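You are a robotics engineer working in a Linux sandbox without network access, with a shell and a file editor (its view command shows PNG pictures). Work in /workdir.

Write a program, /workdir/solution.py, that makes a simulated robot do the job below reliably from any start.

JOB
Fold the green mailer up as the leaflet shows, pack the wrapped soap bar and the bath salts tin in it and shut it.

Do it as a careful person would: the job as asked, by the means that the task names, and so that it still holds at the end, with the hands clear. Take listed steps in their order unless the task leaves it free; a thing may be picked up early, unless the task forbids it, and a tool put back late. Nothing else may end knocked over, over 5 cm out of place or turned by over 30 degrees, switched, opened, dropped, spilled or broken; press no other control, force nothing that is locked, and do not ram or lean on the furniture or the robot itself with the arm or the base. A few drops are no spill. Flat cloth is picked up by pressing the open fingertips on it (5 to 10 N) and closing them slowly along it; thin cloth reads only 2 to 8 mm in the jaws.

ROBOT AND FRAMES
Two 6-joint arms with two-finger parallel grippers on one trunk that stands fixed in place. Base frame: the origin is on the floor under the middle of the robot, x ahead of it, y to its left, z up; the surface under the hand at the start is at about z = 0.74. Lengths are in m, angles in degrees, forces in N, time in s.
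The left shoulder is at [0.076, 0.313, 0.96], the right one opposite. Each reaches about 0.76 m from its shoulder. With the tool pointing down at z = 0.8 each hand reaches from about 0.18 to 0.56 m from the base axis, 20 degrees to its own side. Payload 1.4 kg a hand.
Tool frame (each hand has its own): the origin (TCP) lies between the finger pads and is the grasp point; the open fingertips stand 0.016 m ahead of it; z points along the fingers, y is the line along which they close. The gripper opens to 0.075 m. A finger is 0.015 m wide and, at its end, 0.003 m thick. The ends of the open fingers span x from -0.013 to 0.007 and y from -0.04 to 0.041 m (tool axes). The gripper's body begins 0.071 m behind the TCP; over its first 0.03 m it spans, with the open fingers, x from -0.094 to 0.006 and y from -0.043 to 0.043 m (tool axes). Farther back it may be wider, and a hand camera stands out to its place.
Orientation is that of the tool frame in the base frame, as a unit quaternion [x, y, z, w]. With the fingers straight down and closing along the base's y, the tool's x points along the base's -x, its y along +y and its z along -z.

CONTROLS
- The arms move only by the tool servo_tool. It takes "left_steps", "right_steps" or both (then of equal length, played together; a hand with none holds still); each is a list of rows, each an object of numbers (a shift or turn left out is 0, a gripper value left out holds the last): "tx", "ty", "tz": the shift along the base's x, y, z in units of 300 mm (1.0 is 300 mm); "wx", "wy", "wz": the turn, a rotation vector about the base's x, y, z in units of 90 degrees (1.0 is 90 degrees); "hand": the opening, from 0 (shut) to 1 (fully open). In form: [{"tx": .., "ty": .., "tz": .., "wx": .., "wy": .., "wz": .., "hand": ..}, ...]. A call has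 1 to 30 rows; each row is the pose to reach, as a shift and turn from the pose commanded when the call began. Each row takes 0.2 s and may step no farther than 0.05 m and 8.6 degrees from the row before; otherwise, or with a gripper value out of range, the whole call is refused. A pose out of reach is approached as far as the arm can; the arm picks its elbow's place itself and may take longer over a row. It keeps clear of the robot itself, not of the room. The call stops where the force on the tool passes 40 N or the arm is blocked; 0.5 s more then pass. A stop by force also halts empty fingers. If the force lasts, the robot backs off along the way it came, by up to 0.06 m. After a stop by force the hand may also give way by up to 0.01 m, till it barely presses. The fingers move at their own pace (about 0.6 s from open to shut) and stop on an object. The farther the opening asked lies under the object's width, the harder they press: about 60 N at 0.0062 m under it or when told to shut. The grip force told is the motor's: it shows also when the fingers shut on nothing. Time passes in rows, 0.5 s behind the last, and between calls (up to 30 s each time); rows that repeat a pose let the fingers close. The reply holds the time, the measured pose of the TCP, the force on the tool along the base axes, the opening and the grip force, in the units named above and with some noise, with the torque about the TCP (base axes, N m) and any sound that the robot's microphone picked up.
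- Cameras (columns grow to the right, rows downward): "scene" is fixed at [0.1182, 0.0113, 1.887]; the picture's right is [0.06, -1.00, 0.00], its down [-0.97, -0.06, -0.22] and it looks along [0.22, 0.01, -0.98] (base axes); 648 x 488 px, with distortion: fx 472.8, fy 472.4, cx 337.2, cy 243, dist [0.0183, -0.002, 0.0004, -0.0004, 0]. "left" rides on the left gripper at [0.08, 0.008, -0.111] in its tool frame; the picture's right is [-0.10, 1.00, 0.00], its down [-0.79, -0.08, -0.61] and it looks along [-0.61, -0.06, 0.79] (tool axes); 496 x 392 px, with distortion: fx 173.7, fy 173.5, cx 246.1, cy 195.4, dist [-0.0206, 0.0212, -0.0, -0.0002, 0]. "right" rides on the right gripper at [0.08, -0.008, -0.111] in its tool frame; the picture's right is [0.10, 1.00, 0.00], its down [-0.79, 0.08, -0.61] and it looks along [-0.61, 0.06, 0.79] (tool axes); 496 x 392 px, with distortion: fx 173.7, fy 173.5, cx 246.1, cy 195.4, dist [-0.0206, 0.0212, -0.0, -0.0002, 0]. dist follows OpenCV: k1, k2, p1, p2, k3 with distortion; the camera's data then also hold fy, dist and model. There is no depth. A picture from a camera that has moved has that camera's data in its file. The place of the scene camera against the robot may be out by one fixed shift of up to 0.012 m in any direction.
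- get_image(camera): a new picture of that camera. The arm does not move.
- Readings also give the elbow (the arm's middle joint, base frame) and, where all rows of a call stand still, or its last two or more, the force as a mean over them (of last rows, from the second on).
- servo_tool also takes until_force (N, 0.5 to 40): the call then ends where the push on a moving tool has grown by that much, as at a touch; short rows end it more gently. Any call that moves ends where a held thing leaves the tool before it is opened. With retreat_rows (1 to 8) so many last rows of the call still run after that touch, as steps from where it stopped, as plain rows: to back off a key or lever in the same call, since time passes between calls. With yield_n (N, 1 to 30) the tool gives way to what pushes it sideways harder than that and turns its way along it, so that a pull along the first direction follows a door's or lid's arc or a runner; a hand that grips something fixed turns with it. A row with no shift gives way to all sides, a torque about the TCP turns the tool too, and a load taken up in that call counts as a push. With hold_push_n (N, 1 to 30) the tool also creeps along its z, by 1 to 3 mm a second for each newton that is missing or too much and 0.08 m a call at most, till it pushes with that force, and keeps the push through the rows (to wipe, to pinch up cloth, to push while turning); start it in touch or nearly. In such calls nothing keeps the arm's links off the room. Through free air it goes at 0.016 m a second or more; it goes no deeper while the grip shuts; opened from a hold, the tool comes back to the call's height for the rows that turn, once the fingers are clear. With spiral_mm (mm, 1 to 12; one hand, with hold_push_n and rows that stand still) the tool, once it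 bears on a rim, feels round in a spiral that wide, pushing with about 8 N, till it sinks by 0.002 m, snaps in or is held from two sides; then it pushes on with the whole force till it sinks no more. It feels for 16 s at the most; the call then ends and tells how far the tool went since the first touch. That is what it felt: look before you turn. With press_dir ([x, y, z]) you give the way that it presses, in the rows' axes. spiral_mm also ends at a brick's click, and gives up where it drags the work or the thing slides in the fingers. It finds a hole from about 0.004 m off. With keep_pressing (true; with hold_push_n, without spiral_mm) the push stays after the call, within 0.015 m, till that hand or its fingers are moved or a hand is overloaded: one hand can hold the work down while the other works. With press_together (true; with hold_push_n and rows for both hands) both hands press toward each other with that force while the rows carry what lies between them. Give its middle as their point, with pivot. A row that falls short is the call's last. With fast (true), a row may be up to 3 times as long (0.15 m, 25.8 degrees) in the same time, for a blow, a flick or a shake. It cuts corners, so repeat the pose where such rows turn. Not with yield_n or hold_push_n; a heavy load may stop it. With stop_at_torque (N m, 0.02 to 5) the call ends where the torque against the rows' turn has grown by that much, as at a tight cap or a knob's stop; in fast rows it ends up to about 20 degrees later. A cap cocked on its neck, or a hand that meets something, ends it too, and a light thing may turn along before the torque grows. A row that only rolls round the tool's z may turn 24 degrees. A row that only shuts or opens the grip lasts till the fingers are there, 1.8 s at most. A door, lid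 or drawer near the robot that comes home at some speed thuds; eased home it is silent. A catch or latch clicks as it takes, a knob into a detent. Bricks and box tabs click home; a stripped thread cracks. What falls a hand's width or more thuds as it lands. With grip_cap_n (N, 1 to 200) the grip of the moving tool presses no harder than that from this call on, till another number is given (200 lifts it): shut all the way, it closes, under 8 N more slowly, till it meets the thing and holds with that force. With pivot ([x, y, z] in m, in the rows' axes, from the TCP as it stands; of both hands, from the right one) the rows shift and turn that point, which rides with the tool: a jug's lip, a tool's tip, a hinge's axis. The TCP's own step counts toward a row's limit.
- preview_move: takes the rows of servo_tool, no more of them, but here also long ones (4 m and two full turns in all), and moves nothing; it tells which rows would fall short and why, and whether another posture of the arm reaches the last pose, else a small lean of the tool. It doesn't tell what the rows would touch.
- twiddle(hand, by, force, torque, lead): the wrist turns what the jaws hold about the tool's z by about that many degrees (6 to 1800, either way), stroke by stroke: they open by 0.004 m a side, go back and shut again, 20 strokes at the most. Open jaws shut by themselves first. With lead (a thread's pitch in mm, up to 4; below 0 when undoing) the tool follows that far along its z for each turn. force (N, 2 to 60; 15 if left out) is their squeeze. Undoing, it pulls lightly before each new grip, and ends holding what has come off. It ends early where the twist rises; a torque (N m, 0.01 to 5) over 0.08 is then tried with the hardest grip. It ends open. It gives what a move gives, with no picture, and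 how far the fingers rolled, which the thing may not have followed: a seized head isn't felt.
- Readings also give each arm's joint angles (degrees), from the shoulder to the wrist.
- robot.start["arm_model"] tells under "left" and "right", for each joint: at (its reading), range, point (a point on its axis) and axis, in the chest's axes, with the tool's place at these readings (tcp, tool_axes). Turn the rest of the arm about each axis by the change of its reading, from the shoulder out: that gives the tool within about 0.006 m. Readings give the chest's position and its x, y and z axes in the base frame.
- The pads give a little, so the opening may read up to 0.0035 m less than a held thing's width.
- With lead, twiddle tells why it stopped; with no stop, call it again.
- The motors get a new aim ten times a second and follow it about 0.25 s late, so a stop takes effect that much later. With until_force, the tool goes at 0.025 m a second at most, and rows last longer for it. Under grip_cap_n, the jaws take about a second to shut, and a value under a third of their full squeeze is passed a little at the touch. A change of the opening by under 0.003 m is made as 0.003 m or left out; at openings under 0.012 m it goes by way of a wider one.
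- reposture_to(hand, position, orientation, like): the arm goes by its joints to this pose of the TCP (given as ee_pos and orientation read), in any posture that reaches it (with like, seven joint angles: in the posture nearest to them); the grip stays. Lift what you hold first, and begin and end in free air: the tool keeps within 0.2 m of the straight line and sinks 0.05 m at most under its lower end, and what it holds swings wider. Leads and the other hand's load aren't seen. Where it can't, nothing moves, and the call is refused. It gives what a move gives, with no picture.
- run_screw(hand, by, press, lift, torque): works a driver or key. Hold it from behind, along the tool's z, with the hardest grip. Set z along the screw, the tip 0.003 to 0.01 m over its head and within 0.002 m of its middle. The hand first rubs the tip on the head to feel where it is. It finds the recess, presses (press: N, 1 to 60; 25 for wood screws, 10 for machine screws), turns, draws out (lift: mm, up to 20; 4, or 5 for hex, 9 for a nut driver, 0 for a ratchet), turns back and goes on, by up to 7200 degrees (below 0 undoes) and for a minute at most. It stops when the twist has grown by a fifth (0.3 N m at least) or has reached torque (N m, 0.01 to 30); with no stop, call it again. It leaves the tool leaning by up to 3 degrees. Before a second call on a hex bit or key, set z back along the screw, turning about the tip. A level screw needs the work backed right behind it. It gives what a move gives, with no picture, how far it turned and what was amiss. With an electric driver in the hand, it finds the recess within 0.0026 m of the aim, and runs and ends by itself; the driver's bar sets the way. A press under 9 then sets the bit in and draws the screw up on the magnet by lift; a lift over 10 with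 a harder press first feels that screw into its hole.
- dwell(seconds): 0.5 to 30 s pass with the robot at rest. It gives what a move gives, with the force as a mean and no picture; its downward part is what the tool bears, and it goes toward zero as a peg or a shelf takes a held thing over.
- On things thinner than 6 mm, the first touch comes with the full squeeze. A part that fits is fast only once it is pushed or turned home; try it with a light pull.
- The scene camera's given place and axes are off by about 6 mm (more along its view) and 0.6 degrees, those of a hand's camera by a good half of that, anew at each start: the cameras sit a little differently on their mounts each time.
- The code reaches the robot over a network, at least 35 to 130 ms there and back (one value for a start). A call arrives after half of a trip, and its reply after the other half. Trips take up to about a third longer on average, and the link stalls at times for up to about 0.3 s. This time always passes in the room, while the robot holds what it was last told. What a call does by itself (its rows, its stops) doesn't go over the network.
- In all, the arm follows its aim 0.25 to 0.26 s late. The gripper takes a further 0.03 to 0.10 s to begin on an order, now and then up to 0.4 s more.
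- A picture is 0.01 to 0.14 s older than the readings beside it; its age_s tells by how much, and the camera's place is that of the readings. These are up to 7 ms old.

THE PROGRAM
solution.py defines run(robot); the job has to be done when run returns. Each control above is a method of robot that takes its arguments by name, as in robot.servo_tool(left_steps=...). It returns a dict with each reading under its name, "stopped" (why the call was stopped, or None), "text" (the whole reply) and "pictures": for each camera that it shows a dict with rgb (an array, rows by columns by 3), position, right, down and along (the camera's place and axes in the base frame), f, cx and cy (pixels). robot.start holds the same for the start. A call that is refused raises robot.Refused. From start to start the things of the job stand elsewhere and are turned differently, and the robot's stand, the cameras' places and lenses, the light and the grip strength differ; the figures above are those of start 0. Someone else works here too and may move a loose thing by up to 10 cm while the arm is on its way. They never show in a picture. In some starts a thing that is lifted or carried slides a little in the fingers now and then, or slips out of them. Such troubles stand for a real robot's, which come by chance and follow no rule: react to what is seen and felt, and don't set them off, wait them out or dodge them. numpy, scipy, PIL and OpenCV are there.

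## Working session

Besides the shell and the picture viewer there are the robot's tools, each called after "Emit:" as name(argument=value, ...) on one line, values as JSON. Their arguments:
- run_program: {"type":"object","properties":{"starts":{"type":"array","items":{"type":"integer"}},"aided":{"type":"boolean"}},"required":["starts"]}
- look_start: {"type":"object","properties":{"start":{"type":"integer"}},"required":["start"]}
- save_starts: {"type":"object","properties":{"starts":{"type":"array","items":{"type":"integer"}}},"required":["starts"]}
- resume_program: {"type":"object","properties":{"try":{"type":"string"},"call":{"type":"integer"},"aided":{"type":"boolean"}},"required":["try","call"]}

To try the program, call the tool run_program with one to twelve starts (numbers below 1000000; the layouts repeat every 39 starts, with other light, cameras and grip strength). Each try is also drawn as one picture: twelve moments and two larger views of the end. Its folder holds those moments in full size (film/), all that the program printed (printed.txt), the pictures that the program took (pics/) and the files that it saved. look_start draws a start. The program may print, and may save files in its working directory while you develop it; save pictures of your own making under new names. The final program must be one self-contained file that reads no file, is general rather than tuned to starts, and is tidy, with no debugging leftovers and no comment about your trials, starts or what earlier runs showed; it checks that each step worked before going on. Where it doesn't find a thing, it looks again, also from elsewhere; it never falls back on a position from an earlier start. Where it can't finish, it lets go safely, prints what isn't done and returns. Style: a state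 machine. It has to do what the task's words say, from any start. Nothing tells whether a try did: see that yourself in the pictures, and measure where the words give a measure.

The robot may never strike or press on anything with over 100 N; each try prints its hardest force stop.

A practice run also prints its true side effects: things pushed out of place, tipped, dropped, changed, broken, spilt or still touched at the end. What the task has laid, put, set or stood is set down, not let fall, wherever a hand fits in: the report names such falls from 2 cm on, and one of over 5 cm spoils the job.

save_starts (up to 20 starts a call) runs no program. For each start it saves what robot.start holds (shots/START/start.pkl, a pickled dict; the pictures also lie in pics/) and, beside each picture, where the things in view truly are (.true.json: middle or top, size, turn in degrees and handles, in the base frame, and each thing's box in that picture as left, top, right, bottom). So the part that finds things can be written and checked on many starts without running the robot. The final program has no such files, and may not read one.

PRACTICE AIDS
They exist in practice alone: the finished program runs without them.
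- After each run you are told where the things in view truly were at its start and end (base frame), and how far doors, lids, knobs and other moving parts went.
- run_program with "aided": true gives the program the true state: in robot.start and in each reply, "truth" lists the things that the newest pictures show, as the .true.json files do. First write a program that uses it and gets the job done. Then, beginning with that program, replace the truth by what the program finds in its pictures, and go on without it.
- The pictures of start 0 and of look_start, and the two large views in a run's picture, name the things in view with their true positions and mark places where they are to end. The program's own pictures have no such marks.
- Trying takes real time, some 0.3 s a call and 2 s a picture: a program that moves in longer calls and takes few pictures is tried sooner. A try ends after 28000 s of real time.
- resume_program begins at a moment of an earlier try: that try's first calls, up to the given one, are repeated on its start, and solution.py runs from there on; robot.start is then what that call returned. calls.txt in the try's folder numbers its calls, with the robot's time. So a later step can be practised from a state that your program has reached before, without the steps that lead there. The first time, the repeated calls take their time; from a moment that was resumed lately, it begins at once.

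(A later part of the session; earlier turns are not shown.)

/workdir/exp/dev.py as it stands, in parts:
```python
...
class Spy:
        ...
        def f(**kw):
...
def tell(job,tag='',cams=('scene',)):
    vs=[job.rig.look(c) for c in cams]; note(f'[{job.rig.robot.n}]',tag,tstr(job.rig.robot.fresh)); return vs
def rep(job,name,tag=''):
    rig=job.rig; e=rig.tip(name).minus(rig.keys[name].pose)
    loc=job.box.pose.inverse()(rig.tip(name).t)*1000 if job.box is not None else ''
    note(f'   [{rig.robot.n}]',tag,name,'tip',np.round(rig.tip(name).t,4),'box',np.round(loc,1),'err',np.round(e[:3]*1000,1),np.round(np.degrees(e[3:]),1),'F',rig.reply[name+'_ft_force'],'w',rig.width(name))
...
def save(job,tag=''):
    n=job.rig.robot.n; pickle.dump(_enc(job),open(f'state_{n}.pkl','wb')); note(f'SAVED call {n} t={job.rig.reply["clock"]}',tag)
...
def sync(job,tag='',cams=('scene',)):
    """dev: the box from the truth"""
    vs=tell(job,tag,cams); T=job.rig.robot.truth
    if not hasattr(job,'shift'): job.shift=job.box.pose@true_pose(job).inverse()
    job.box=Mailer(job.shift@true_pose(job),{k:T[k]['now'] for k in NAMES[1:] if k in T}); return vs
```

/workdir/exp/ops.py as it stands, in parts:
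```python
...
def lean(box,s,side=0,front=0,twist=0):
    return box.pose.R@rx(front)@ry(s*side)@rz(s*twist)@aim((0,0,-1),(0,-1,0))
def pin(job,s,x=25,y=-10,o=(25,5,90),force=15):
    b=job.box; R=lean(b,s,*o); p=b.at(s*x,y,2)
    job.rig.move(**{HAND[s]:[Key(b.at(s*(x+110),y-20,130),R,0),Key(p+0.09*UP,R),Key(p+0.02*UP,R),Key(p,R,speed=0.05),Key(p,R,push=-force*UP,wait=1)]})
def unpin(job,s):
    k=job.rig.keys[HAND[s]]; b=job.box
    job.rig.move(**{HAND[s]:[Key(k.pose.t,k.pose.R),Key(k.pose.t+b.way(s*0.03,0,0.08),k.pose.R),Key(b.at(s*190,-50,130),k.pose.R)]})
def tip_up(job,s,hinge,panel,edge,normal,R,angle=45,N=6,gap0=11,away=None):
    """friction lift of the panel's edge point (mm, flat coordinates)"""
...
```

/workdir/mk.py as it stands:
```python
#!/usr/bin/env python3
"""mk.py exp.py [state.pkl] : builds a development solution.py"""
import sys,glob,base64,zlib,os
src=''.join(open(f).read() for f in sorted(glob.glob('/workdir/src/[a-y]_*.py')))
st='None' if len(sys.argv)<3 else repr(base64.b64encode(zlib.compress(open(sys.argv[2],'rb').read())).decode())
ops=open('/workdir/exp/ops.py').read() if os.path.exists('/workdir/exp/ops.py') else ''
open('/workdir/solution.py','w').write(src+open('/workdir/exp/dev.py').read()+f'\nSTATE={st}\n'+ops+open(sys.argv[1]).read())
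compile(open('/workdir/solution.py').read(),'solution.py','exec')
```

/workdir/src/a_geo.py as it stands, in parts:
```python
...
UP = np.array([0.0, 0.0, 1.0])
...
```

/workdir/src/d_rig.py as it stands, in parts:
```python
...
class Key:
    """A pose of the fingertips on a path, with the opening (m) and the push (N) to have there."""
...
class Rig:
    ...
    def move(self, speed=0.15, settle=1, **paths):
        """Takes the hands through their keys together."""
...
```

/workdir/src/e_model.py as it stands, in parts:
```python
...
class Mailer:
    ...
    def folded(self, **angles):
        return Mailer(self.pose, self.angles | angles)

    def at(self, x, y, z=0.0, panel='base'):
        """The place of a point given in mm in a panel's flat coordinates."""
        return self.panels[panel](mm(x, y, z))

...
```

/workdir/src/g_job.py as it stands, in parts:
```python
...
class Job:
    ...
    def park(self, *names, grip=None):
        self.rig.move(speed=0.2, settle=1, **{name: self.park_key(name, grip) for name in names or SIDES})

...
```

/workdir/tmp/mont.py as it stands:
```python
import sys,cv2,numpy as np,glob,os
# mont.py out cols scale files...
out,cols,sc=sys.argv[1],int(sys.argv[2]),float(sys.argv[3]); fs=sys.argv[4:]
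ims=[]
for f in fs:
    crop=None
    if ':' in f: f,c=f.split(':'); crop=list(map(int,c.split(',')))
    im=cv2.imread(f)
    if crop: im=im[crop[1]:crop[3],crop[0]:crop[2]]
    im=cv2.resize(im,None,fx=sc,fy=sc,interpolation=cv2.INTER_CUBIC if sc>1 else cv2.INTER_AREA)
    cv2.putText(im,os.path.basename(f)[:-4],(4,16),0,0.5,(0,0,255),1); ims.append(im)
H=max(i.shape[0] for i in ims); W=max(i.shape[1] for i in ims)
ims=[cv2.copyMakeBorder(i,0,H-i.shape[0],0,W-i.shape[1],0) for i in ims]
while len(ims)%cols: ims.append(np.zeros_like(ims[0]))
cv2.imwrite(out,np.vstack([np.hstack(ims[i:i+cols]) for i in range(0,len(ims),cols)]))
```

Emit:
resume_program(try="017_start8", call=49, aided=true)

```text
start 8: the program ran to its end; ended at 86 s after 9 calls; force stops 0; side effects: pillow box is still touched; picture: runs/024_start8/film.png
truly, at the start (base frame, m): green mailer middle [0.437, -0.01, 0.741], turned -93.0 degrees; wrapped soap bar middle [0.572, 0.149, 0.749], turned -123.0 degrees; green mailer inside top [0.441, -0.011, 0.742], turned -93.0 degrees; bath salts tin middle [0.582, -0.338, 0.749], turned 94.0 degrees; green mailer left inner wall middle [0.447, 0.178, 0.741], turned to 0.0 degrees (shut 90.0, open 0.0); green mailer left wall top middle [0.445, 0.145, 0.741], turned to 0.0 degrees (shut 90.0, open 0.0); green mailer right inner wall middle [0.428, -0.198, 0.741], turned to 0.0 degrees (shut 90.0, open 0.0); green mailer left front ear middle [0.358, 0.107, 0.741], turned to -0.0 degrees (shut 90.0, open 0.0); green mailer left outer wall middle [0.443, 0.111, 0.741], turned to -0.0 degrees (shut 90.0, open 0.0); green mailer right wall top middle [0.43, -0.165, 0.741], turned to 0.0 degrees (shut 90.0, open 0.0)
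truly, at the end (base frame, m): green mailer middle [0.369, 0.003, 0.741], turned -92.0 degrees; wrapped soap bar middle [0.559, 0.167, 0.749], turned -153.0 degrees; green mailer inside top [0.373, 0.002, 0.742], turned -92.0 degrees; bath salts tin middle [0.582, -0.338, 0.749], turned 94.0 degrees; green mailer front wall middle [0.283, 0.006, 0.741], turned to 0.0 degrees (shut 90.0, open 0.0); green mailer back wall middle [0.456, -0.001, 0.741], turned to 0.0 degrees (shut 90.0, open 0.0); green mailer right outer wall middle [0.364, -0.119, 0.741], turned to 0.0 degrees (shut 90.0, open 0.0); green mailer right front ear middle [0.279, -0.107, 0.741], turned to 0.0 degrees (shut 90.0, open 0.0); green mailer left outer wall middle [0.374, 0.124, 0.741], turned to -0.0 degrees (shut 90.0, open 0.0); green mailer right back ear middle [0.45, -0.114, 0.741], turned to 0.0 degrees (shut 90.0, open 0.0); green mailer right wall top middle [0.363, -0.153, 0.741], turned to 0.0 degrees (shut 90.0, open 0.0); green mailer left front ear middle [0.289, 0.119, 0.741], turned to 0.0 degrees (shut 90.0, open 0.0); green mailer left back ear middle [0.459, 0.112, 0.741], turned to 0.0 degrees (shut 90.0, open 0.0); green mailer left wall top middle [0.376, 0.158, 0.741], turned to 0.0 degrees (shut 90.0, open 0.0); green mailer left lid wing middle [0.548, 0.101, 0.741], turned to 0.0 degrees (shut 90.0, open 0.0); green mailer right inner wall middle [0.361, -0.185, 0.741], turned to 0.0 degrees (shut 90.0, open 0.0)
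truly, parts that move: green mailer left inner wall turns from 90 (shut) to 0 (open) degrees: 0 at the start, 0 to 0 on the way, 0 at the end; green mailer left wall top turns from 90 (shut) to 0 (open) degrees: 0 at the start, 0 to 0 on the way, 0 at the end; green mailer right inner wall turns from 90 (shut) to 0 (open) degrees: 0 at the start, 0 to 0 on the way, 0 at the end; green mailer left front ear turns from 90 (shut) to 0 (open) degrees: -0 at the start, -0 to -0 on the way, 0 at the end; green mailer left outer wall turns from 90 (shut) to 0 (open) degrees: -0 at the start, -0 to -0 on the way, -0 at the end; green mailer right wall top turns from 90 (shut) to 0 (open) degrees: 0 at the start, 0 to 0 on the way, 0 at the end; green mailer right front ear turns from 90 (shut) to 0 (open) degrees: 0 at the start, 0 to 0 on the way, 0 at the end; green mailer right outer wall turns from 90 (shut) to 0 (open) degrees: -0 at the start, -0 to -0 on the way, 0 at the end
```

```bash
cd /workdir && ./lg; cat > last <<'E'
#!/bin/bash
# last cols scale [glob] : montage of the last run's pictures
d=$(ls -d /workdir/runs/* | tail -1)
python3 /workdir/tmp/mont.py /workdir/tmp/m.png $1 $2 $(ls $d/pics/${3:-*}.png | tail -${4:-12})
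E
chmod +x last; ./last 2 1
```

```text
== /workdir/runs/024_start8
[50]  M [0.369, 0.003, 0.741] yaw -92.0 tilt 0 
   [51]  right tip [ 0.3515 -0.0061  0.7426] box [  2.5 -13.7   1.6] err [-3.8 -2.3 -0.4] [-0.6  0.6  0.1] F [-1.7, -1.7, 20.8] w 0.0
[55] tip_up wingL M [0.369, 0.003, 0.741] yaw -92.0 tilt 0 
   [55]  left tip [0.5105 0.087  0.8273] box [-99.5 139.8  86.3] err [-35.8  -0.5 -27.6] [ 1.   8.5 -2.1] F [5.8, -2.3, -0.4] w 0.0
[58] released M [0.369, 0.003, 0.741] yaw -92.0 tilt 0 
SAVED call 58 t=86.0 
SAVED call 58 t=86.0 end
```

View /workdir/tmp/m.png

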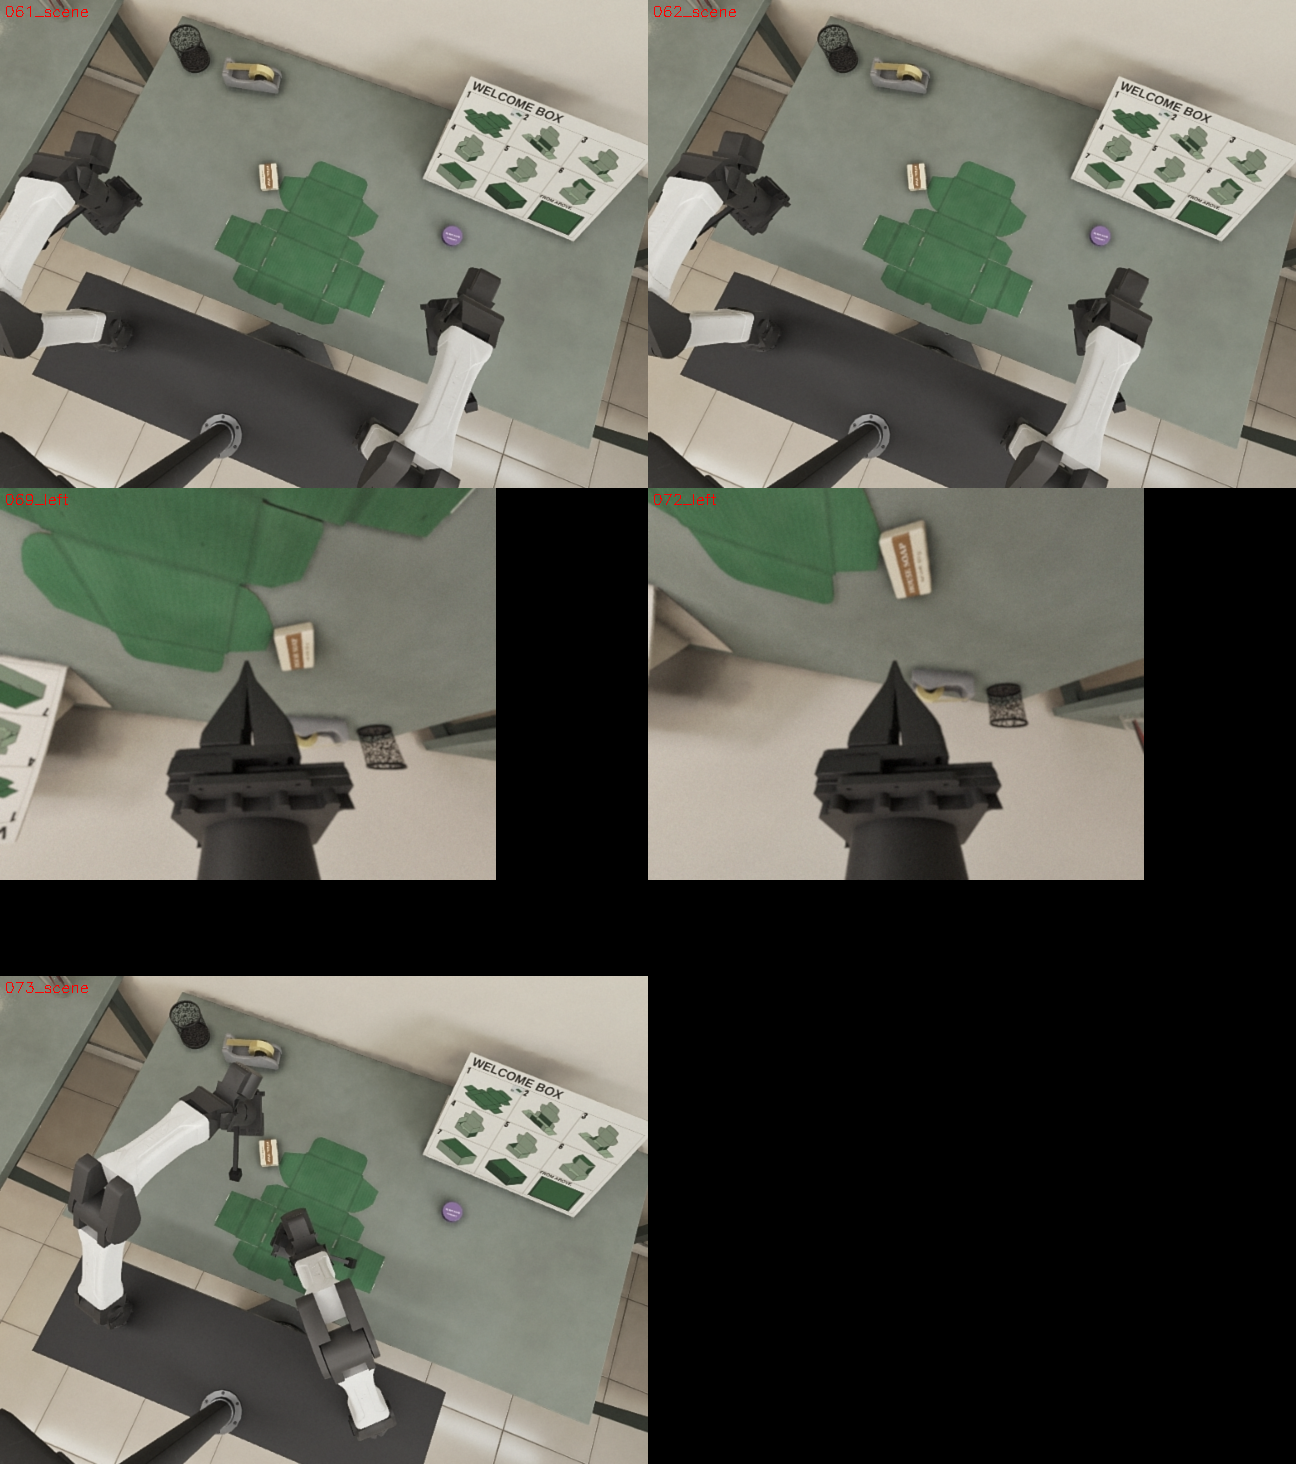

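```bash
cd /workdir && ls -t exp/e*.py | head -20 >/dev/null; for r in 010 011 012; do echo == $r; tail -n 28 runs/${r}_start8/solution.py | cut -c1-260; grep -v '^   \[' runs/${r}_start8/log.txt | cut -c1-150 | head -70; done
```

```text
== 010
    z0=0
    rig.move(left=key(0,230,z0,0,lift=0.03))
    rig.move(speed=0.05,left=[key(0,230,z0,0),key(0,230,z0,0,2)])
    rig.move(speed=0.03,left=[key(0,217,z0,1.5,2),key(0,217,z0,N,1.5)]); rep(job,'left','in')
    p0=0
    for phi in (20,40,60,80):
        rig.move(speed=0.05,left=[key(a,217,z0,N) for a in range(p0+5,phi+1,5)]); p0=phi; rep(job,'left',phi); tell(job,f'phi {phi}',('left',))
    rig.move(speed=0.05,left=key(80,240,z0,0)); tell(job,'released',('left','scene'))
    rig.move(left=Key(b.at(-250,0,120),b.pose.R@aim((0,0,-1),(0,-1,0)),0)); tell(job,'released',('left','scene'))
    rig.robot.dwell(seconds=5); tell(job,'5 s',('left','scene'))
    # front wall with the left hand
    def key(phi,r,dz,push,down=0,lift=0):
        P=b.folded(front=phi).panels['front']; t=np.radians(40+phi*0.2)
        R=P.R@aim((0,np.sin(t),-np.cos(t)),(-1,0,0))
        p=P(mm(-40,-r,dz))+lift*UP
        s=np.sign((R@vec(0,1,0))@P.R@vec(0,-1,0))
        return Key(p-s*R@vec(0,w/2,0),R,w,push=P.R@vec(0,push,-down))
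    rig.move(speed=0.05,right=Key(b.at(50,0,30),Rr))
    Rr=b.pose.R@aim((-0.6,0.1,-1),(0,-1,0))
    rig.move(right=Key(b.at(0,20,30),Rr))
    rig.move(speed=0.05,right=[Key(b.at(0,20,3),Rr),Key(b.at(0,20,3),Rr,push=(0,0,-12))]); rep(job,'right')
    rig.move(left=[key(0,130,z0,0,lift=0.09),key(0,130,z0,0,lift=0.02)])
    rig.move(speed=0.05,left=[key(0,130,z0,0),key(0,130,z0,0,2)])
    rig.move(speed=0.03,left=[key(0,117.6,z0,1.5,2),key(0,117.6,z0,N,1.5)]); rep(job,'left','in')
    p0=0
    for phi in (15,30,45,60):
        rig.move(speed=0.05,left=[key(a,117.6,z0,N) for a in range(p0+5,phi+1,5)]); p0=phi; rep(job,'left',phi); tell(job,f'phi {phi}',('left',))
    rig.move(speed=0.05,left=key(60,140,z0,0)); tell(job,'released',('left','scene'))
[43] phi 20 M [0.437, -0.01, 0.741] yaw -93.0 tilt 0 
[45] phi 40 M [0.437, -0.01, 0.741] yaw -93.0 tilt 0 
[47] phi 60 M [0.437, -0.01, 0.741] yaw -93.0 tilt 0 
[49] phi 80 M [0.437, -0.01, 0.741] yaw -93.0 tilt 0 
[52] released M [0.437, -0.01, 0.741] yaw -93.0 tilt 0 
[55] released M [0.437, -0.01, 0.741] yaw -93.0 tilt 0 
[58] 5 s M [0.437, -0.01, 0.741] yaw -93.0 tilt 0 
[66] phi 15 M [0.437, -0.011, 0.741] yaw -93.0 tilt 0 
[68] phi 30 M [0.437, -0.011, 0.741] yaw -93.0 tilt 0 
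[70] phi 45 M [0.437, -0.011, 0.741] yaw -93.0 tilt 0 
[72] phi 60 M [0.437, -0.011, 0.741] yaw -93.0 tilt 0 
[75] released M [0.437, -0.011, 0.741] yaw -93.0 tilt 0 
SAVED call 75 t=91.3 end
== 011
        import traceback; note(traceback.format_exc())
    save(job,'end')

STATE='eJztXAlYE9e3BxLQAiICte5GcRcx7KC2F7U6KrgUkSqWQggDkwhJSILgjguLOipKXIpb3epS64ZSsa0XRaviDoILWlFs1b8oBdS6+2ZNQkLC5vP/Pl7n83Nm7nbO79xz7j3n3CGJ3JXmk0yoa5aqF94sNFQYrQgNVeGcUdJwFW4aoSKLOXJRFPmAmeKcAOIR45Cl5nJpuFTJlo+XTWPKTSUqv264uVIep8So7tZRchSV8GIEomhUTpVwJYIYV
def main(job):
    rig=job.rig; b=job.box
    Rr=b.pose.R@aim((-0.2,0,-1),(0,-1,0))
    rig.move(right=Key(b.at(50,0,40),Rr,0.0))
    rig.move(speed=0.05,right=[Key(b.at(50,0,1),Rr),Key(b.at(50,0,1),Rr,push=(0,0,-15))]); rep(job,'right')
    w=0.07
    for th,D in ((60,3),(60,8),(60,15),(45,8),(70,8)):
        R=b.pose.R@aim((np.sin(np.radians(th)),0,-np.cos(np.radians(th))),(0,-1,0))
        def key(r,dz,push,down=0):
            return Key(b.at(-r,0,dz)-R@vec(0,w/2,0),R,w,push=b.way(push,0,-down))
        def show(tag):
            v=tell(job,tag,('left',))[0]
            p=b.pose.inverse()(rig.tip('left')(vec(0,w/2,0)))*1000
            p0=v.pose; ok=locate_camera(v,b,(6,4,3,3))
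            pv=b.pose.inverse()((v.pose@rig.arms['left'].tip_in_camera)(vec(0,w/2,0)))*1000
            note('      finger',p.round(1),'seen',pv.round(1),ok is not None,rig.reply['left_ft_force'])
        try:
            rig.move(left=key(228,30,0))
            rig.move(speed=0.05,left=[key(228,3,0)]); show(f'th {th} D {D} above')
            rig.move(speed=0.05,left=[key(228,0,0),key(228,0,0,D)],settle=2); show('down')
            for r,N in ((217,0.5*D),(212,D),(202,D+2),(190,D+2)):
                rig.move(speed=0.03,left=key(r,0,N,D),settle=2); show(f'in {r} {N}')
            rig.move(speed=0.05,left=[key(225,0,0,0),key(240,10,0)]); tell(job,'released',('left',))
        except Trouble as e: note(e)
[41] th 60 D 3 above M [0.437, -0.01, 0.741] yaw -93.0 tilt 0 
      finger [-227.4   -2.2    3. ] seen [-223.6   -1.     7.6] True [-5.1, -2.2, 3.1]
[43] down M [0.437, -0.01, 0.741] yaw -93.0 tilt 0 
      finger [-229.9    2.5   -1.8] seen [-226.     3.2    2.2] True [-2.9, -0.6, 5.1]
[45] in 217 1.5 M [0.437, -0.01, 0.741] yaw -93.0 tilt 0 
      finger [-224.5    3.    -2. ] seen [-220.9    4.     2.2] True [5.7, 6.1, 1.7]
[47] in 212 3 M [0.437, -0.01, 0.741] yaw -93.0 tilt 0 
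      finger [-217.3    3.1   -1.7] seen [-214.1    4.3    2. ] True [4.5, 6.1, 1.2]
[49] in 202 5 M [0.437, -0.01, 0.741] yaw -93.0 tilt 0 
      finger [-215.7    3.    -1.8] seen [-214.9    4.3    1.9] True [1.4, 10.5, 1.5]
[51] in 190 5 M [0.438, -0.017, 0.741] yaw -93.0 tilt 0 
      finger [-208.4    4.6   -2. ] seen [-213.9    4.3    2.2] True [5.1, 13.0, 2.5]
[53] released M [0.438, -0.017, 0.741] yaw -93.0 tilt 0 
[56] th 60 D 8 above M [0.438, -0.017, 0.741] yaw -93.0 tilt 0 
      finger [-227.    -0.7    4.5] seen [-230.3   -0.7    8.2] True [-5.4, -3.2, 2.7]
[58] down M [0.438, -0.017, 0.741] yaw -93.0 tilt 0 
      finger [-230.2    1.1   -4.2] seen [-232.     0.2    2.2] True [-2.1, -0.9, 9.0]
[60] in 217 4.0 M [0.438, -0.017, 0.741] yaw -93.0 tilt 0 
      finger [-228.     1.1   -3.4] seen [-231.6    0.2    2.1] True [3.2, 8.5, 6.0]
[62] in 212 8 M [0.438, -0.017, 0.741] yaw -93.0 tilt 0 
      finger [-218.8    2.4   -3. ] seen [-224.3    2.1    2.7] True [1.9, 8.5, 7.3]
[64] in 202 10 M [0.438, -0.017, 0.741] yaw -93.0 tilt 0 
      finger [-208.7    3.1   -2.6] seen [-215.1    2.9    2.4] True [3.6, 11.3, 6.3]
[66] in 190 10 M [0.438, -0.017, 0.741] yaw -93.0 tilt 0 
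      finger [-208.1    3.3   -2.6] seen [-213.7    3.     2. ] True [4.3, 16.1, 7.9]
[68] released M [0.438, -0.017, 0.741] yaw -93.0 tilt 0 
[71] th 60 D 15 above M [0.438, -0.017, 0.741] yaw -93.0 tilt 0 
      finger [-226.4    0.9    5.2] seen [-230.1    0.8    8.9] True [-3.6, -1.4, 1.8]
[73] down M [0.438, -0.017, 0.741] yaw -93.0 tilt 0 
      finger [-230.4   -0.2   -5.9] seen [-231.3   -0.9    2. ] True [-1.1, -1.2, 14.8]
[75] in 217 7.5 M [0.438, -0.017, 0.741] yaw -93.0 tilt 0 
      finger [-227.7   -0.6   -5.3] seen [-231.1   -1.     2. ] True [3.3, 10.9, 13.0]
[77] in 212 15 M [0.438, -0.017, 0.741] yaw -93.0 tilt 0 
      finger [-224.2   -0.5   -4.5] seen [-230.3   -1.     1.9] True [0.6, 16.6, 19.0]
[79] in 202 17 M [0.438, -0.017, 0.741] yaw -93.0 tilt 0 
      finger [-208.1    2.8   -3.9] seen [-215.1    2.6    2.3] True [3.5, 15.6, 14.2]
[81] in 190 17 M [0.438, -0.017, 0.741] yaw -93.0 tilt 0 
      finger [-206.7    2.6   -3.8] seen [-214.9    2.6    2.1] True [3.4, 18.9, 15.2]
[83] released M [0.438, -0.018, 0.741] yaw -93.0 tilt 0 
[86] th 45 D 8 above M [0.438, -0.018, 0.741] yaw -93.0 tilt 0 
      finger [-226.6   -0.7    3.7] seen [-230.9   -1.4    7.8] True [0.5, 0.4, 1.3]
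[88] down M [0.438, -0.018, 0.741] yaw -93.0 tilt 0 
      finger [-230.6    0.4   -3.7] seen [-233.8   -0.9    2.6] True [-0.7, 0.1, 10.4]
[90] in 217 4.0 M [0.438, -0.018, 0.741] yaw -93.0 tilt 0 
      finger [-228.3    0.7   -3. ] seen [-232.9   -0.8    2.3] True [4.2, 7.5, 5.7]
[92] in 212 8 M [0.438, -0.018, 0.741] yaw -93.0 tilt 0 
      finger [-225.1    0.6   -2.9] seen [-232.1   -0.5    2.3] True [0.4, 11.0, 11.6]
[94] in 202 10 M [0.438, -0.019, 0.741] yaw -93.0 tilt 0 
      finger [-206.5    1.7   -2.1] seen [-216.6    1.4    2.4] True [0.2, 9.9, 5.7]
[96] in 190 10 M [0.438, -0.023, 0.741] yaw -93.0 tilt 0 
      finger [-201.8    2.    -2.1] seen [-214.6    1.2    2.5] True [4.7, 12.5, 7.1]
[98] released M [0.438, -0.023, 0.741] yaw -93.0 tilt 0 
[101] th 70 D 8 above M [0.438, -0.023, 0.741] yaw -93.0 tilt 0 
      finger [-227.6   -0.7    4.3] seen [-235.6    0.2    8.3] True [-5.1, -2.2, 2.9]
[103] down M [0.438, -0.023, 0.741] yaw -93.0 tilt 0 
      finger [-230.     0.9   -4.5] seen [-236.4    1.8    1.8] True [2.1, -0.9, 8.4]
[105] in 217 4.0 M [0.438, -0.023, 0.741] yaw -93.0 tilt 0 
      finger [-227.3    1.3   -3.7] seen [-236.     1.7    2.2] True [3.7, 8.7, 5.4]
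[107] in 212 8 M [0.438, -0.023, 0.741] yaw -93.0 tilt 0 
      finger [-214.7    1.9   -3.1] seen [-224.7    2.9    2.6] True [2.8, 6.6, 5.7]
[109] in 202 10 M [0.438, -0.023, 0.741] yaw -93.0 tilt 0 
      finger [-203.4    1.8   -2.9] seen [-213.6    3.1    2.4] True [1.8, 9.4, 5.1]
[111] in 190 10 M [0.438, -0.03, 0.741] yaw -92.0 tilt 0 
      finger [-195.7   -2.1   -3.5] seen [-213.2   -0.4    1.9] True [4.3, 12.6, 5.3]
[113] released M [0.438, -0.03, 0.741] yaw -92.0 tilt 0 
SAVED call 113 t=113.2 end
== 012
    rig.move(right=Key(b0.at(50,0,40),Rr,0.0))
    rig.move(speed=0.05,right=[Key(b0.at(50,0,1),Rr),Key(b0.at(50,0,1),Rr,push=(0,0,-20))]); rep(job,'right')
    S=lambda a:np.sin(np.radians(a)); C=lambda a:np.cos(np.radians(a))
    trials=[('pad',th) for th in (-10,0,10,20,30,40,50,60,70)]+[('shut',th) for th in (-30,-20,-10,0,20,40,65)]+[('camside',th) for th in (-20,0,20)]
    for kind,th in trials:
        b=b0; N=4
        w={'pad':0.07,'shut':0.0,'camside':0.0}[kind]
        R0=aim((S(th),0,-C(th)),(1,0,0) if kind=='camside' else (0,-1,0))
        off={'pad':vec(0,w/2,0),'shut':vec(0,0,0),'camside':mm(6,0,0)}[kind]
        if kind=='camside': R0=rz(-20)@R0
        def key(r,dz,push,down=0):
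            R=b.pose.R@R0
            return Key(b.at(-r,0,dz)-R@off,R,w,push=b.way(push,0,-down))
        def show(tag):
            v=rig.look('left'); T=rig.robot.fresh
            p0=v.pose; bb=b.folded(**{k:T[k]['now'] for k in NAMES[1:] if k in T}); ok=locate_camera(v,bb,(12,6,4,3,3))
            pv=b.pose.inverse()((v.pose@rig.arms['left'].tip_in_camera)(off))*1000
            note('     ',tag,'seen',pv.round(1),ok is not None,rig.reply['left_ft_force'],tstr(T)[30:])
            return Mailer(p0@v.pose.inverse()@b.pose)
        try:
            note(kind,th)
            rig.move(left=key(226,15,0)); b=show('hover')
            rig.move(speed=0.04,left=[key(226,2,0),key(226,2,0,3)],settle=1)
            rig.move(speed=0.02,left=[key(217,2,2,3),key(217,2,N,2)],settle=2); show('in')
            rig.move(speed=0.01,left=[key(217,2,N,0),key(217,10,N)]); show('up 8')
            rig.move(speed=0.02,left=[key(215,22,N)]); show('up 20')
            rig.move(speed=0.1,left=[key(230,22,0,0)])
        except Trouble as e: note(e)
pad -10
      hover seen [-225.5   -0.4   16. ] True [-6.3, 2.2, 0.8] 3.0 tilt 0 
      in seen [-223.    -0.5   13.6] True [-3.9, 7.9, 7.0] 3.0 tilt 0 
      up 8 seen [-200.3    0.8    9.9] True [-0.5, -0.3, -1.2] 3.0 tilt 0 
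      up 20 seen [-197.6    2.3   16.5] True [0.9, 0.4, -3.4] 3.0 tilt 0 
pad 0
      hover seen [-227.6   -1.    14.7] True [5.6, -2.0, -2.3] 3.0 tilt 0 
      in seen [-210.5   -0.9    0.7] True [-3.4, 3.3, 3.5] 3.0 tilt 0 
      up 8 seen [-203.2    2.3    6.5] True [0.6, -0.3, -3.4] 3.0 tilt 0 
      up 20 seen [-196.     1.    19.1] True [3.3, -0.6, -1.8] 3.0 tilt 0 
pad 10
      hover seen [-226.1   -2.3   13.1] True [5.3, -1.0, -2.1] 3.0 tilt 0 
      in seen [-216.9   -2.8    0.2] True [-3.6, 4.4, 2.4] 3.0 tilt 0 
      up 8 seen [-216.4   -3.1    6.9] True [-0.7, 2.0, -2.1] 3.0 tilt 0 outerL=2 topL=1 innerL=1
      up 20 seen [-199.3   -0.7   20.5] True [0.0, 0.3, -2.9] 3.0 tilt 0 topL=1 innerL=1
pad 20
      hover seen [-227.    -1.7   16.4] True [-0.3, 0.3, 2.2] 3.0 tilt 0 topL=1 innerL=1
      in seen [-217.    -0.8    0.6] True [-5.6, 3.7, 3.0] 3.0 tilt 0 topL=1 innerL=1
      up 8 seen [-215.    -1.3    5.9] True [0.4, 1.4, -3.0] 3.0 tilt 0 outerL=2 topL=2 innerL=1
      up 20 seen [-214.9   -0.7   18.6] True [-0.1, 4.2, -2.5] 3.0 tilt 0 outerL=3 topL=6 innerL=6
pad 30
      hover seen [-226.7   -0.1   17.2] True [0.1, -0.2, 1.0] 3.0 tilt 0 innerL=1
      in seen [-217.1   -1.     1.2] True [5.0, 3.1, -0.4] 3.0 tilt 0 innerL=0
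      up 8 seen [-215.    -1.4    5.3] True [0.5, 2.2, -2.2] 3.0 tilt 0 outerL=2 topL=1 innerL=1
      up 20 seen [-199.7   -2.2   22.3] True [1.3, 0.7, -1.8] 3.0 tilt 0 topL=1 innerL=1
pad 40
      hover seen [-225.2   -1.2   17.3] True [-5.3, -1.6, 1.1] 3.0 tilt 0 topL=1 innerL=1
      in seen [-212.8   -1.5    1.5] True [2.3, 2.1, -0.7] 3.0 tilt 0 outerL=3 topL=1 innerL=1
      up 8 seen [-208.    -3.9    7.6] True [-0.1, 0.4, -2.4] 3.0 tilt 0 outerL=5 topL=2 innerL=2
      up 20 seen [-209.4   -2.8   18.5] True [0.4, 1.4, -2.8] 3.0 tilt 0 outerL=8 topL=4 innerL=4
pad 50
      hover seen [-224.1    0.8   17.9] True [-4.9, -2.1, 0.9] 3.0 tilt 0 topL=0 innerL=1
      in seen [-214.7   -0.3    2.1] True [3.8, 5.5, -0.5] 93.0 tilt 0 topL=0 innerL=1
      up 8 seen [-212.    -3.4    9. ] True [1.3, 0.9, -3.7] 93.0 tilt 0 
      up 20 seen [-201.3   -3.8   23.4] True [4.2, 2.2, -2.4] 93.0 tilt 0 
pad 60
      hover seen [-222.9    0.7   18.5] True [-6.0, -3.0, 1.1] 93.0 tilt 0 
      in seen [-214.9    1.3    2.3] True [4.2, 4.3, 0.4] 93.0 tilt 0 
      up 8 seen [-212.9   -5.1    6.7] True [4.8, 1.9, -2.3] 93.0 tilt 0 
      up 20 seen [-204.3   -2.9   23.3] True [4.8, 1.6, -2.8] 93.0 tilt 0 
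pad 70
      hover seen [-222.4    0.7   16.6] True [-5.0, -2.7, 2.1] 93.0 tilt 0 
      in seen [-214.3    2.     2. ] True [4.7, 6.4, 0.8] 93.0 tilt 0 
      up 8 seen [-212.8   -4.1    8.1] True [4.2, 3.1, -3.3] 93.0 tilt 0 
      up 20 seen [-206.1   -2.1   22.1] True [6.3, 3.4, -3.7] 93.0 tilt 0 
shut -30
      hover seen [-224.3    0.2   13.3] False [-6.1, 3.2, 1.4] 93.0 tilt 0 
      in seen [-217.9    0.3   -1.8] False [-5.5, 9.5, 2.6] 93.0 tilt 0 
      up 8 seen [-217.1   -0.2    7.5] False [0.8, 4.6, -2.6] 93.0 tilt 0 topL=4 innerL=4
      up 20 seen [-214.1    0.4   20.9] False [1.3, 3.9, -1.7] 93.0 tilt 0 topL=11 innerL=11
shut -20
      hover seen [-228.2   -0.9   12.6] False [5.1, -2.9, -2.2] 93.0 tilt 0 
      in seen [-217.4    0.6   -2.3] False [-4.2, 7.7, 2.5] 93.0 tilt 0 
      up 8 seen [-216.7    0.2    6.9] False [0.9, 4.4, -2.7] 93.0 tilt 0 topL=4 innerL=4
      up 20 seen [-213.9    0.5   20.4] False [1.6, 3.9, -1.9] 93.0 tilt 0 outerL=1 topL=9 innerL=9
shut -10
      hover seen [-226.7   -0.3   12.5] False [6.2, -1.8, -2.2] 93.0 tilt 0 
      in seen [-200.1    1.6   -0.9] False [-4.6, 2.9, 0.8] 93.0 tilt 0 
      up 8 seen [-199.7    1.5    8.8] True [-0.8, 0.5, -3.3] 93.0 tilt 0 
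      up 20 seen [-196.7    0.7   21.5] True [-0.4, 1.3, -3.0] 93.0 tilt 0 
shut 0
      hover seen [-226.    -1.2   16. ] True [5.7, -2.0, -1.5] 93.0 tilt 0 
      in seen [-217.4   -0.7   -0.7] True [-3.4, 3.9, 2.9] 93.0 tilt 0 
      up 8 seen [-216.4   -0.9    5.1] True [0.8, 1.5, -3.6] 93.0 tilt 0 outerL=1 topL=2 innerL=2
      up 20 seen [-215.8   -2.3   19.7] True [0.1, 3.5, -2.0] 93.0 tilt 0 outerL=3 topL=6 innerL=6
shut 20
      hover seen [-226.7   -0.9   19.1] True [-0.4, 0.6, 2.3] 93.0 tilt 0 
      in seen [-217.9    0.5    1.8] True [-0.3, 4.0, 0.8] 93.0 tilt 0 
      up 8 seen [-206.9   -2.1    9.3] True [1.5, 0.5, -2.7] 93.0 tilt 0 
      up 20 seen [-202.1   -2.    21.1] True [0.9, 0.3, -2.7] 93.0 tilt 0 
```

```bash
cd /workdir && tail -n +71 runs/012_start8/log.txt | cut -c1-130; grep -n "tip_up\|released" runs/01[3-9]*/log.txt | cut -c1-160
```

```text
      up 20 seen [-202.1   -2.    21.1] True [0.9, 0.3, -2.7] 93.0 tilt 0 
shut 40
      hover seen [-224.9    1.3   19.6] True [-5.9, -1.4, 1.6] 93.0 tilt 0 
      in seen [-216.    -0.7    2. ] True [6.1, 5.3, -0.7] 93.0 tilt 0 
      up 8 seen [-210.5   -3.5   10.4] True [5.1, 0.7, -2.5] 93.0 tilt 0 outerL=1 topL=1 innerL=1
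      up 20 seen [-203.4   -3.5   27. ] True [4.6, 1.5, -3.3] 93.0 tilt 0 outerL=1 topL=1 innerL=1
shut 65
      hover seen [-223.9    1.    18. ] True [-4.4, -3.3, 1.9] 93.0 tilt 0 outerL=1 topL=1 innerL=1
      in seen [-210.3    1.1    0.9] True [2.7, 3.6, -0.5] 93.0 tilt 0 topL=1 innerL=1
      up 8 seen [-209.3   -3.7    6.2] True [4.8, 2.3, -3.7] 93.0 tilt 0 topL=1 innerL=1
      up 20 seen [-204.    -2.4   24.2] True [5.0, 3.2, -3.1] 93.0 tilt 0 topL=1 innerL=1
camside -20
      hover seen [-225.4    0.1   15.9] False [-4.3, 2.2, 1.1] 93.0 tilt 0 topL=1 innerL=1
      in seen [-216.1   -3.5   -1.3] False [-3.9, 5.8, 1.2] 93.0 tilt 0 topL=1 innerL=1
      up 8 seen [-202.     0.2    8.2] False [0.7, 0.7, -2.6] 93.0 tilt 0 topL=1 innerL=1
      up 20 seen [-196.     2.5   21.2] False [0.7, 0.7, -3.6] 93.0 tilt 0 topL=1 innerL=1
camside 0
      hover seen [-227.8    0.4   15.2] False [-5.6, -0.1, 1.6] 93.0 tilt 0 topL=1 innerL=1
      in seen [-217.    -4.7   -2.6] False [-3.6, 5.1, 2.4] 93.0 tilt 0 topL=1 innerL=1
      up 8 seen [-214.2   -4.8    7.5] False [-0.8, 2.0, -2.2] 93.0 tilt 0 outerL=3 topL=2 innerL=2
      up 20 seen [-213.1   -4.5   20.4] False [0.1, 3.4, -1.9] 93.0 tilt 0 outerL=4 topL=8 innerL=8
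camside 20
      hover seen [-227.5    0.3   13.4] False [-5.7, -1.1, 2.0] 93.0 tilt 0 
      in seen [-203.1   -1.2    4.7] False [3.5, 0.1, -0.6] 93.0 tilt 0 
      up 8 seen [-202.1   -1.    12.7] False [2.8, -0.8, -2.7] 93.0 tilt 0 
      up 20 seen [-199.2   -2.5   26.3] False [-1.5, -0.2, -2.2] 93.0 tilt 0 
SAVED call 228 t=232.9 end
runs/013_start8/log.txt:3:[45] released M [0.437, -0.01, 0.741] yaw -93.0 tilt 0 
runs/013_start8/log.txt:5:[52] released M [0.437, -0.011, 0.741] yaw -93.0 tilt 0 innerL=5
runs/014_start8/log.txt:2:[62] released M [0.438, -0.011, 0.741] yaw -93.0 tilt 0 outerL=22 topL=1 innerL=7
runs/014_start8/log.txt:5:[72] released M [0.438, -0.011, 0.741] yaw -93.0 tilt 0 outerL=40 topL=1 innerL=7
runs/014_start8/log.txt:8:[84] released M [0.438, -0.011, 0.741] yaw -93.0 tilt 0 outerL=45 topL=1 innerL=7
runs/014_start8/log.txt:11:[94] released M [0.438, -0.011, 0.741] yaw -93.0 tilt 0 outerL=51 topL=1 innerL=7
runs/014_start8/log.txt:14:[105] released M [0.438, -0.011, 0.741] yaw -93.0 tilt 0 outerL=60 topL=1 innerL=7
runs/014_start8/log.txt:17:[116] released M [0.438, -0.011, 0.741] yaw -93.0 tilt 0 outerL=72 topL=1 innerL=7
runs/014_start8/log.txt:20:[128] released M [0.438, -0.011, 0.741] yaw -93.0 tilt 0 outerL=84 topL=1 innerL=7
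runs/016_start8/log.txt:6:[45] tip_up earBL M [0.38, -0.001, 0.741] yaw -94.0 tilt 0 earBL=46 wingL=0
runs/016_start8/log.txt:7:[48] released M [0.38, -0.001, 0.741] yaw -94.0 tilt 0 earBL=19 wingL=0
runs/016_start8/log.txt:23:[73] released M [0.382, -0.001, 0.741] yaw -95.0 tilt 0 earBL=44 wingL=0
runs/017_start8/log.txt:24:    tip_up(job,'left','wingL',(-135.5,185),(0,-1,0),45,pitch=15); tell(job,'released',('left','scene'))
runs/017_start8/log.txt:26:  File "solution.py", line 793, in tip_up
```

```bash
cd /workdir && cat > exp/e17.py <<'E'
def main(job):
    rig=job.rig; sync(job); b=job.box
    pin(job,1,0,-10,(30,10,90)); rep(job,'right')
    tip_up(job,-1,'back','wingL',(-104,215.6),(-0.345,0.938),lean(b,-1,-8,24,70),45,5,gap0=11,away=(-70,10,30))
    sync(job,'released',('left','scene')); save(job)
E
./mk.py exp/e17.py runs/017_start8/state_49.pkl
```

```text
(no output)
```

Emit:
resume_program(try="017_start8", call=49, aided=true)

```text
start 8: the program ran to its end; ended at 86 s after 9 calls; force stops 0; side effects: pillow box is still touched; picture: runs/025_start8/film.png
truly, at the start (base frame, m): green mailer middle [0.437, -0.01, 0.741], turned -93.0 degrees; wrapped soap bar middle [0.572, 0.149, 0.749], turned -123.0 degrees; green mailer inside top [0.441, -0.011, 0.742], turned -93.0 degrees; bath salts tin middle [0.582, -0.338, 0.749], turned 94.0 degrees; green mailer left inner wall middle [0.447, 0.178, 0.741], turned to 0.0 degrees (shut 90.0, open 0.0); green mailer left wall top middle [0.445, 0.145, 0.741], turned to 0.0 degrees (shut 90.0, open 0.0); green mailer right inner wall middle [0.428, -0.198, 0.741], turned to 0.0 degrees (shut 90.0, open 0.0); green mailer left front ear middle [0.358, 0.107, 0.741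], turned to -0.0 degrees (shut 90.0, open 0.0); green mailer left outer wall middle [0.443, 0.111, 0.741], turned to -0.0 degrees (shut 90.0, open 0.0); green mailer right wall top middle [0.43, -0.165, 0.741], turned to 0.0 degrees (shut 90.0, open 0.0)
truly, at the end (base frame, m): green mailer middle [0.369, 0.002, 0.741], turned -92.0 degrees; wrapped soap bar middle [0.559, 0.167, 0.749], turned -153.0 degrees; green mailer inside top [0.373, 0.002, 0.742], turned -92.0 degrees; bath salts tin middle [0.582, -0.338, 0.749], turned 94.0 degrees; green mailer front wall middle [0.283, 0.006, 0.741], turned to 0.0 degrees (shut 90.0, open 0.0); green mailer back wall middle [0.456, -0.001, 0.741], turned to -0.0 degrees (shut 90.0, open 0.0); green mailer right outer wall middle [0.364, -0.119, 0.741], turned to 0.0 degrees (shut 90.0, open 0.0); green mailer right front ear middle [0.279, -0.107, 0.741], turned to 0.0 degrees (shut 90.0, open 0.0); green mailer left outer wall middle [0.374, 0.124, 0.741], turned to 0.0 degrees (shut 90.0, open 0.0); green mailer right back ear middle [0.45, -0.114, 0.741], turned to 0.0 degrees (shut 90.0, open 0.0); green mailer left front ear middle [0.289, 0.119, 0.741], turned to 0.0 degrees (shut 90.0, open 0.0); green mailer right wall top middle [0.363, -0.153, 0.741], turned to 0.0 degrees (shut 90.0, open 0.0); green mailer left lid wing middle [0.544, 0.101, 0.761], turned to 1.3 degrees (shut 90.0, open 0.0); green mailer left back ear middle [0.459, 0.112, 0.741], turned to 0.0 degrees (shut 90.0, open 0.0); green mailer left wall top middle [0.376, 0.158, 0.741], turned to 0.0 degrees (shut 90.0, open 0.0); green mailer lid middle [0.538, -0.005, 0.76], turned to 20.5 degrees (shut 90.0, open 0.0)
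truly, parts that move: green mailer left inner wall turns from 90 (shut) to 0 (open) degrees: 0 at the start, 0 to 0 on the way, 0 at the end; green mailer left wall top turns from 90 (shut) to 0 (open) degrees: 0 at the start, 0 to 0 on the way, 0 at the end; green mailer right inner wall turns from 90 (shut) to 0 (open) degrees: 0 at the start, 0 to 0 on the way, 0 at the end; green mailer left front ear turns from 90 (shut) to 0 (open) degrees: -0 at the start, -0 to -0 on the way, 0 at the end; green mailer left outer wall turns from 90 (shut) to 0 (open) degrees: -0 at the start, -0 to -0 on the way, 0 at the end; green mailer right wall top turns from 90 (shut) to 0 (open) degrees: 0 at the start, 0 to 0 on the way, 0 at the end; green mailer right front ear turns from 90 (shut) to 0 (open) degrees: 0 at the start, 0 to 0 on the way, 0 at the end; green mailer right outer wall turns from 90 (shut) to 0 (open) degrees: -0 at the start, -0 to -0 on the way, 0 at the end
```

```bash
cd /workdir && ./lg; ./last 3 0.8 '*' 3
```

```text
== /workdir/runs/025_start8
[50]  M [0.369, 0.003, 0.741] yaw -92.0 tilt 0 
   [51]  right tip [ 0.3508 -0.0049  0.7426] box [  1.4 -14.4   1.6] err [-4.4 -1.1 -0.4] [-0.3  0.7  0.3] F [-1.6, -1.6, 20.5] w 0.0
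[55] tip_up wingL M [0.369, 0.002, 0.741] yaw -92.0 tilt 0 back=6 lid=59 wingL=8
   [55]  left tip [0.5267 0.092  0.8369] box [-105.4  155.7   95.9] err [-15.    1.6 -16.9] [ 1.   4.  -0.3] F [8.7, -3.8, 0.4] w 0.0
[58] released M [0.369, 0.002, 0.741] yaw -92.0 tilt 0 lid=20 wingL=1
SAVED call 58 t=86.0 
SAVED call 58 t=86.0 end
```

View /workdir/tmp/m.png

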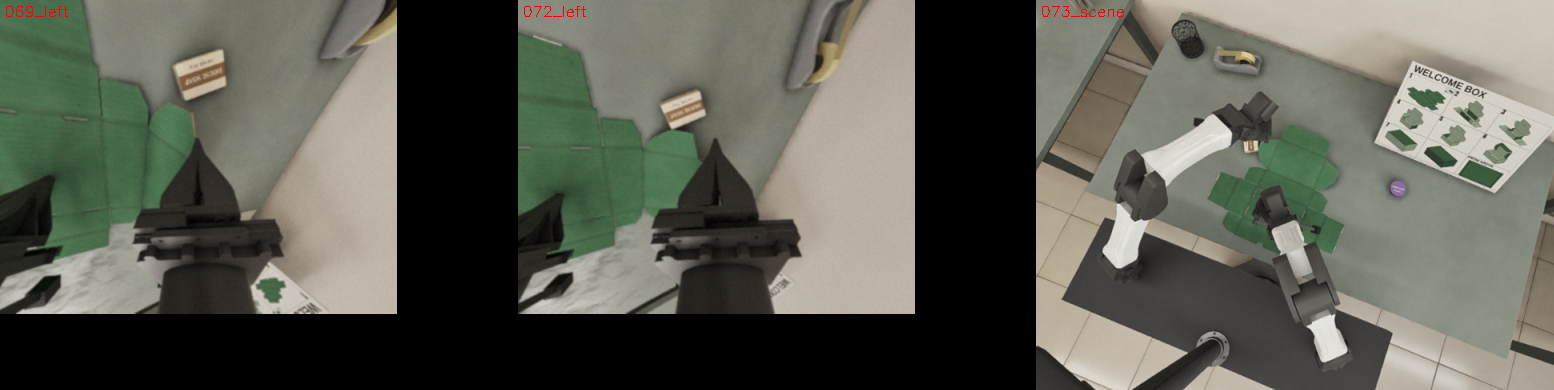

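```bash
cd /workdir && cat > exp/e18.py <<'E'
def main(job):
    rig=job.rig; b=job.box; f=b.folded(lid=0,wingL=0)
    R=lean(b,-1,10,30,40)
    rig.move(left=[Key(f.at(-60,200,80),R),Key(f.at(-60,200,2),R,speed=0.06),Key(f.at(-60,200,2),R,push=-4*UP,wait=3)]); tell(job,'pressed',('left',))
    rig.move(left=[Key(f.at(-60,200,60),R)]); sync(job,'released',('left',))
    R=lean(b,-1,57,10,0)
    rig.move(left=[Key(f.at(-120,150,80),R),Key(f.at(-139,178,30),lean(b,-1,50,10,0))]); tell(job,'x',('left',))
    k=rig.keys['left']
    # push the soap away
    rig.move(left=[Key(f.at(-140,180,6),lean(b,-1,0,30,0),speed=0.05),Key(f.at(-150,180,6),lean(b,-1,0,30,0),speed=0.05)]) if 0 else None
E
cat > exp/e18.py <<'E'
def main(job):
    rig=job.rig; b=job.box; f=b.folded(lid=0,wingL=0)
    R=lean(b,-1,10,30,40)
    rig.move(left=[Key(f.at(-60,200,80),R),Key(f.at(-60,200,2),R,speed=0.06),Key(f.at(-60,200,2),R,push=-4*UP,wait=3)]); tell(job,'pressed',('left',))
    rig.move(left=[Key(f.at(-60,200,60),R)]); sync(job,'released',('left',))
    job.park('left'); pin(job,-1,40,-10,(30,10,90)); unpin(job,1); sync(job)
    s=1
    def K(x,y,z,side,front=0,tw=0,speed=0.04): return Key(f.at(x,y,z),lean(b,1,side,front,tw),0,speed=speed)
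    rig.move(right=[K(170,190,60,57,speed=None),K(150,190,2,57),K(126,190,2,57)]); tell(job,'under',('right',)); rep(job,'right')
    rig.move(right=[K(124,188,30,72)]); tell(job,'lifted',('right',)); rep(job,'right')
    rig.move(right=[K(95,170,22,72)]); tell(job,'in',('right',)); rep(job,'right')
    rig.move(right=[K(70,140,22,72)]); tell(job,'in2',('right',)); rep(job,'right')
    def A(a,side,front,tw,y=122): return Key(f.folded(back=a).at(68,y,-5,'back'),lean(b,1,side,front,tw),0,speed=0.05)
    for a,o in ((35,(75,-5,0)),(50,(72,-15,0)),(65,(68,-20,0)),(80,(60,-20,0)),(95,(50,-15,0)),(110,(45,-10,0))):
        rig.move(right=[A(a,*o,y=122 if a<60 else 112)]); tell(job,a,('right','scene') if a in(50,110) else ('right',)); rep(job,'right')
    save(job)
E
./mk.py exp/e18.py runs/025_start8/state_58.pkl
```

```text
(no output)
```

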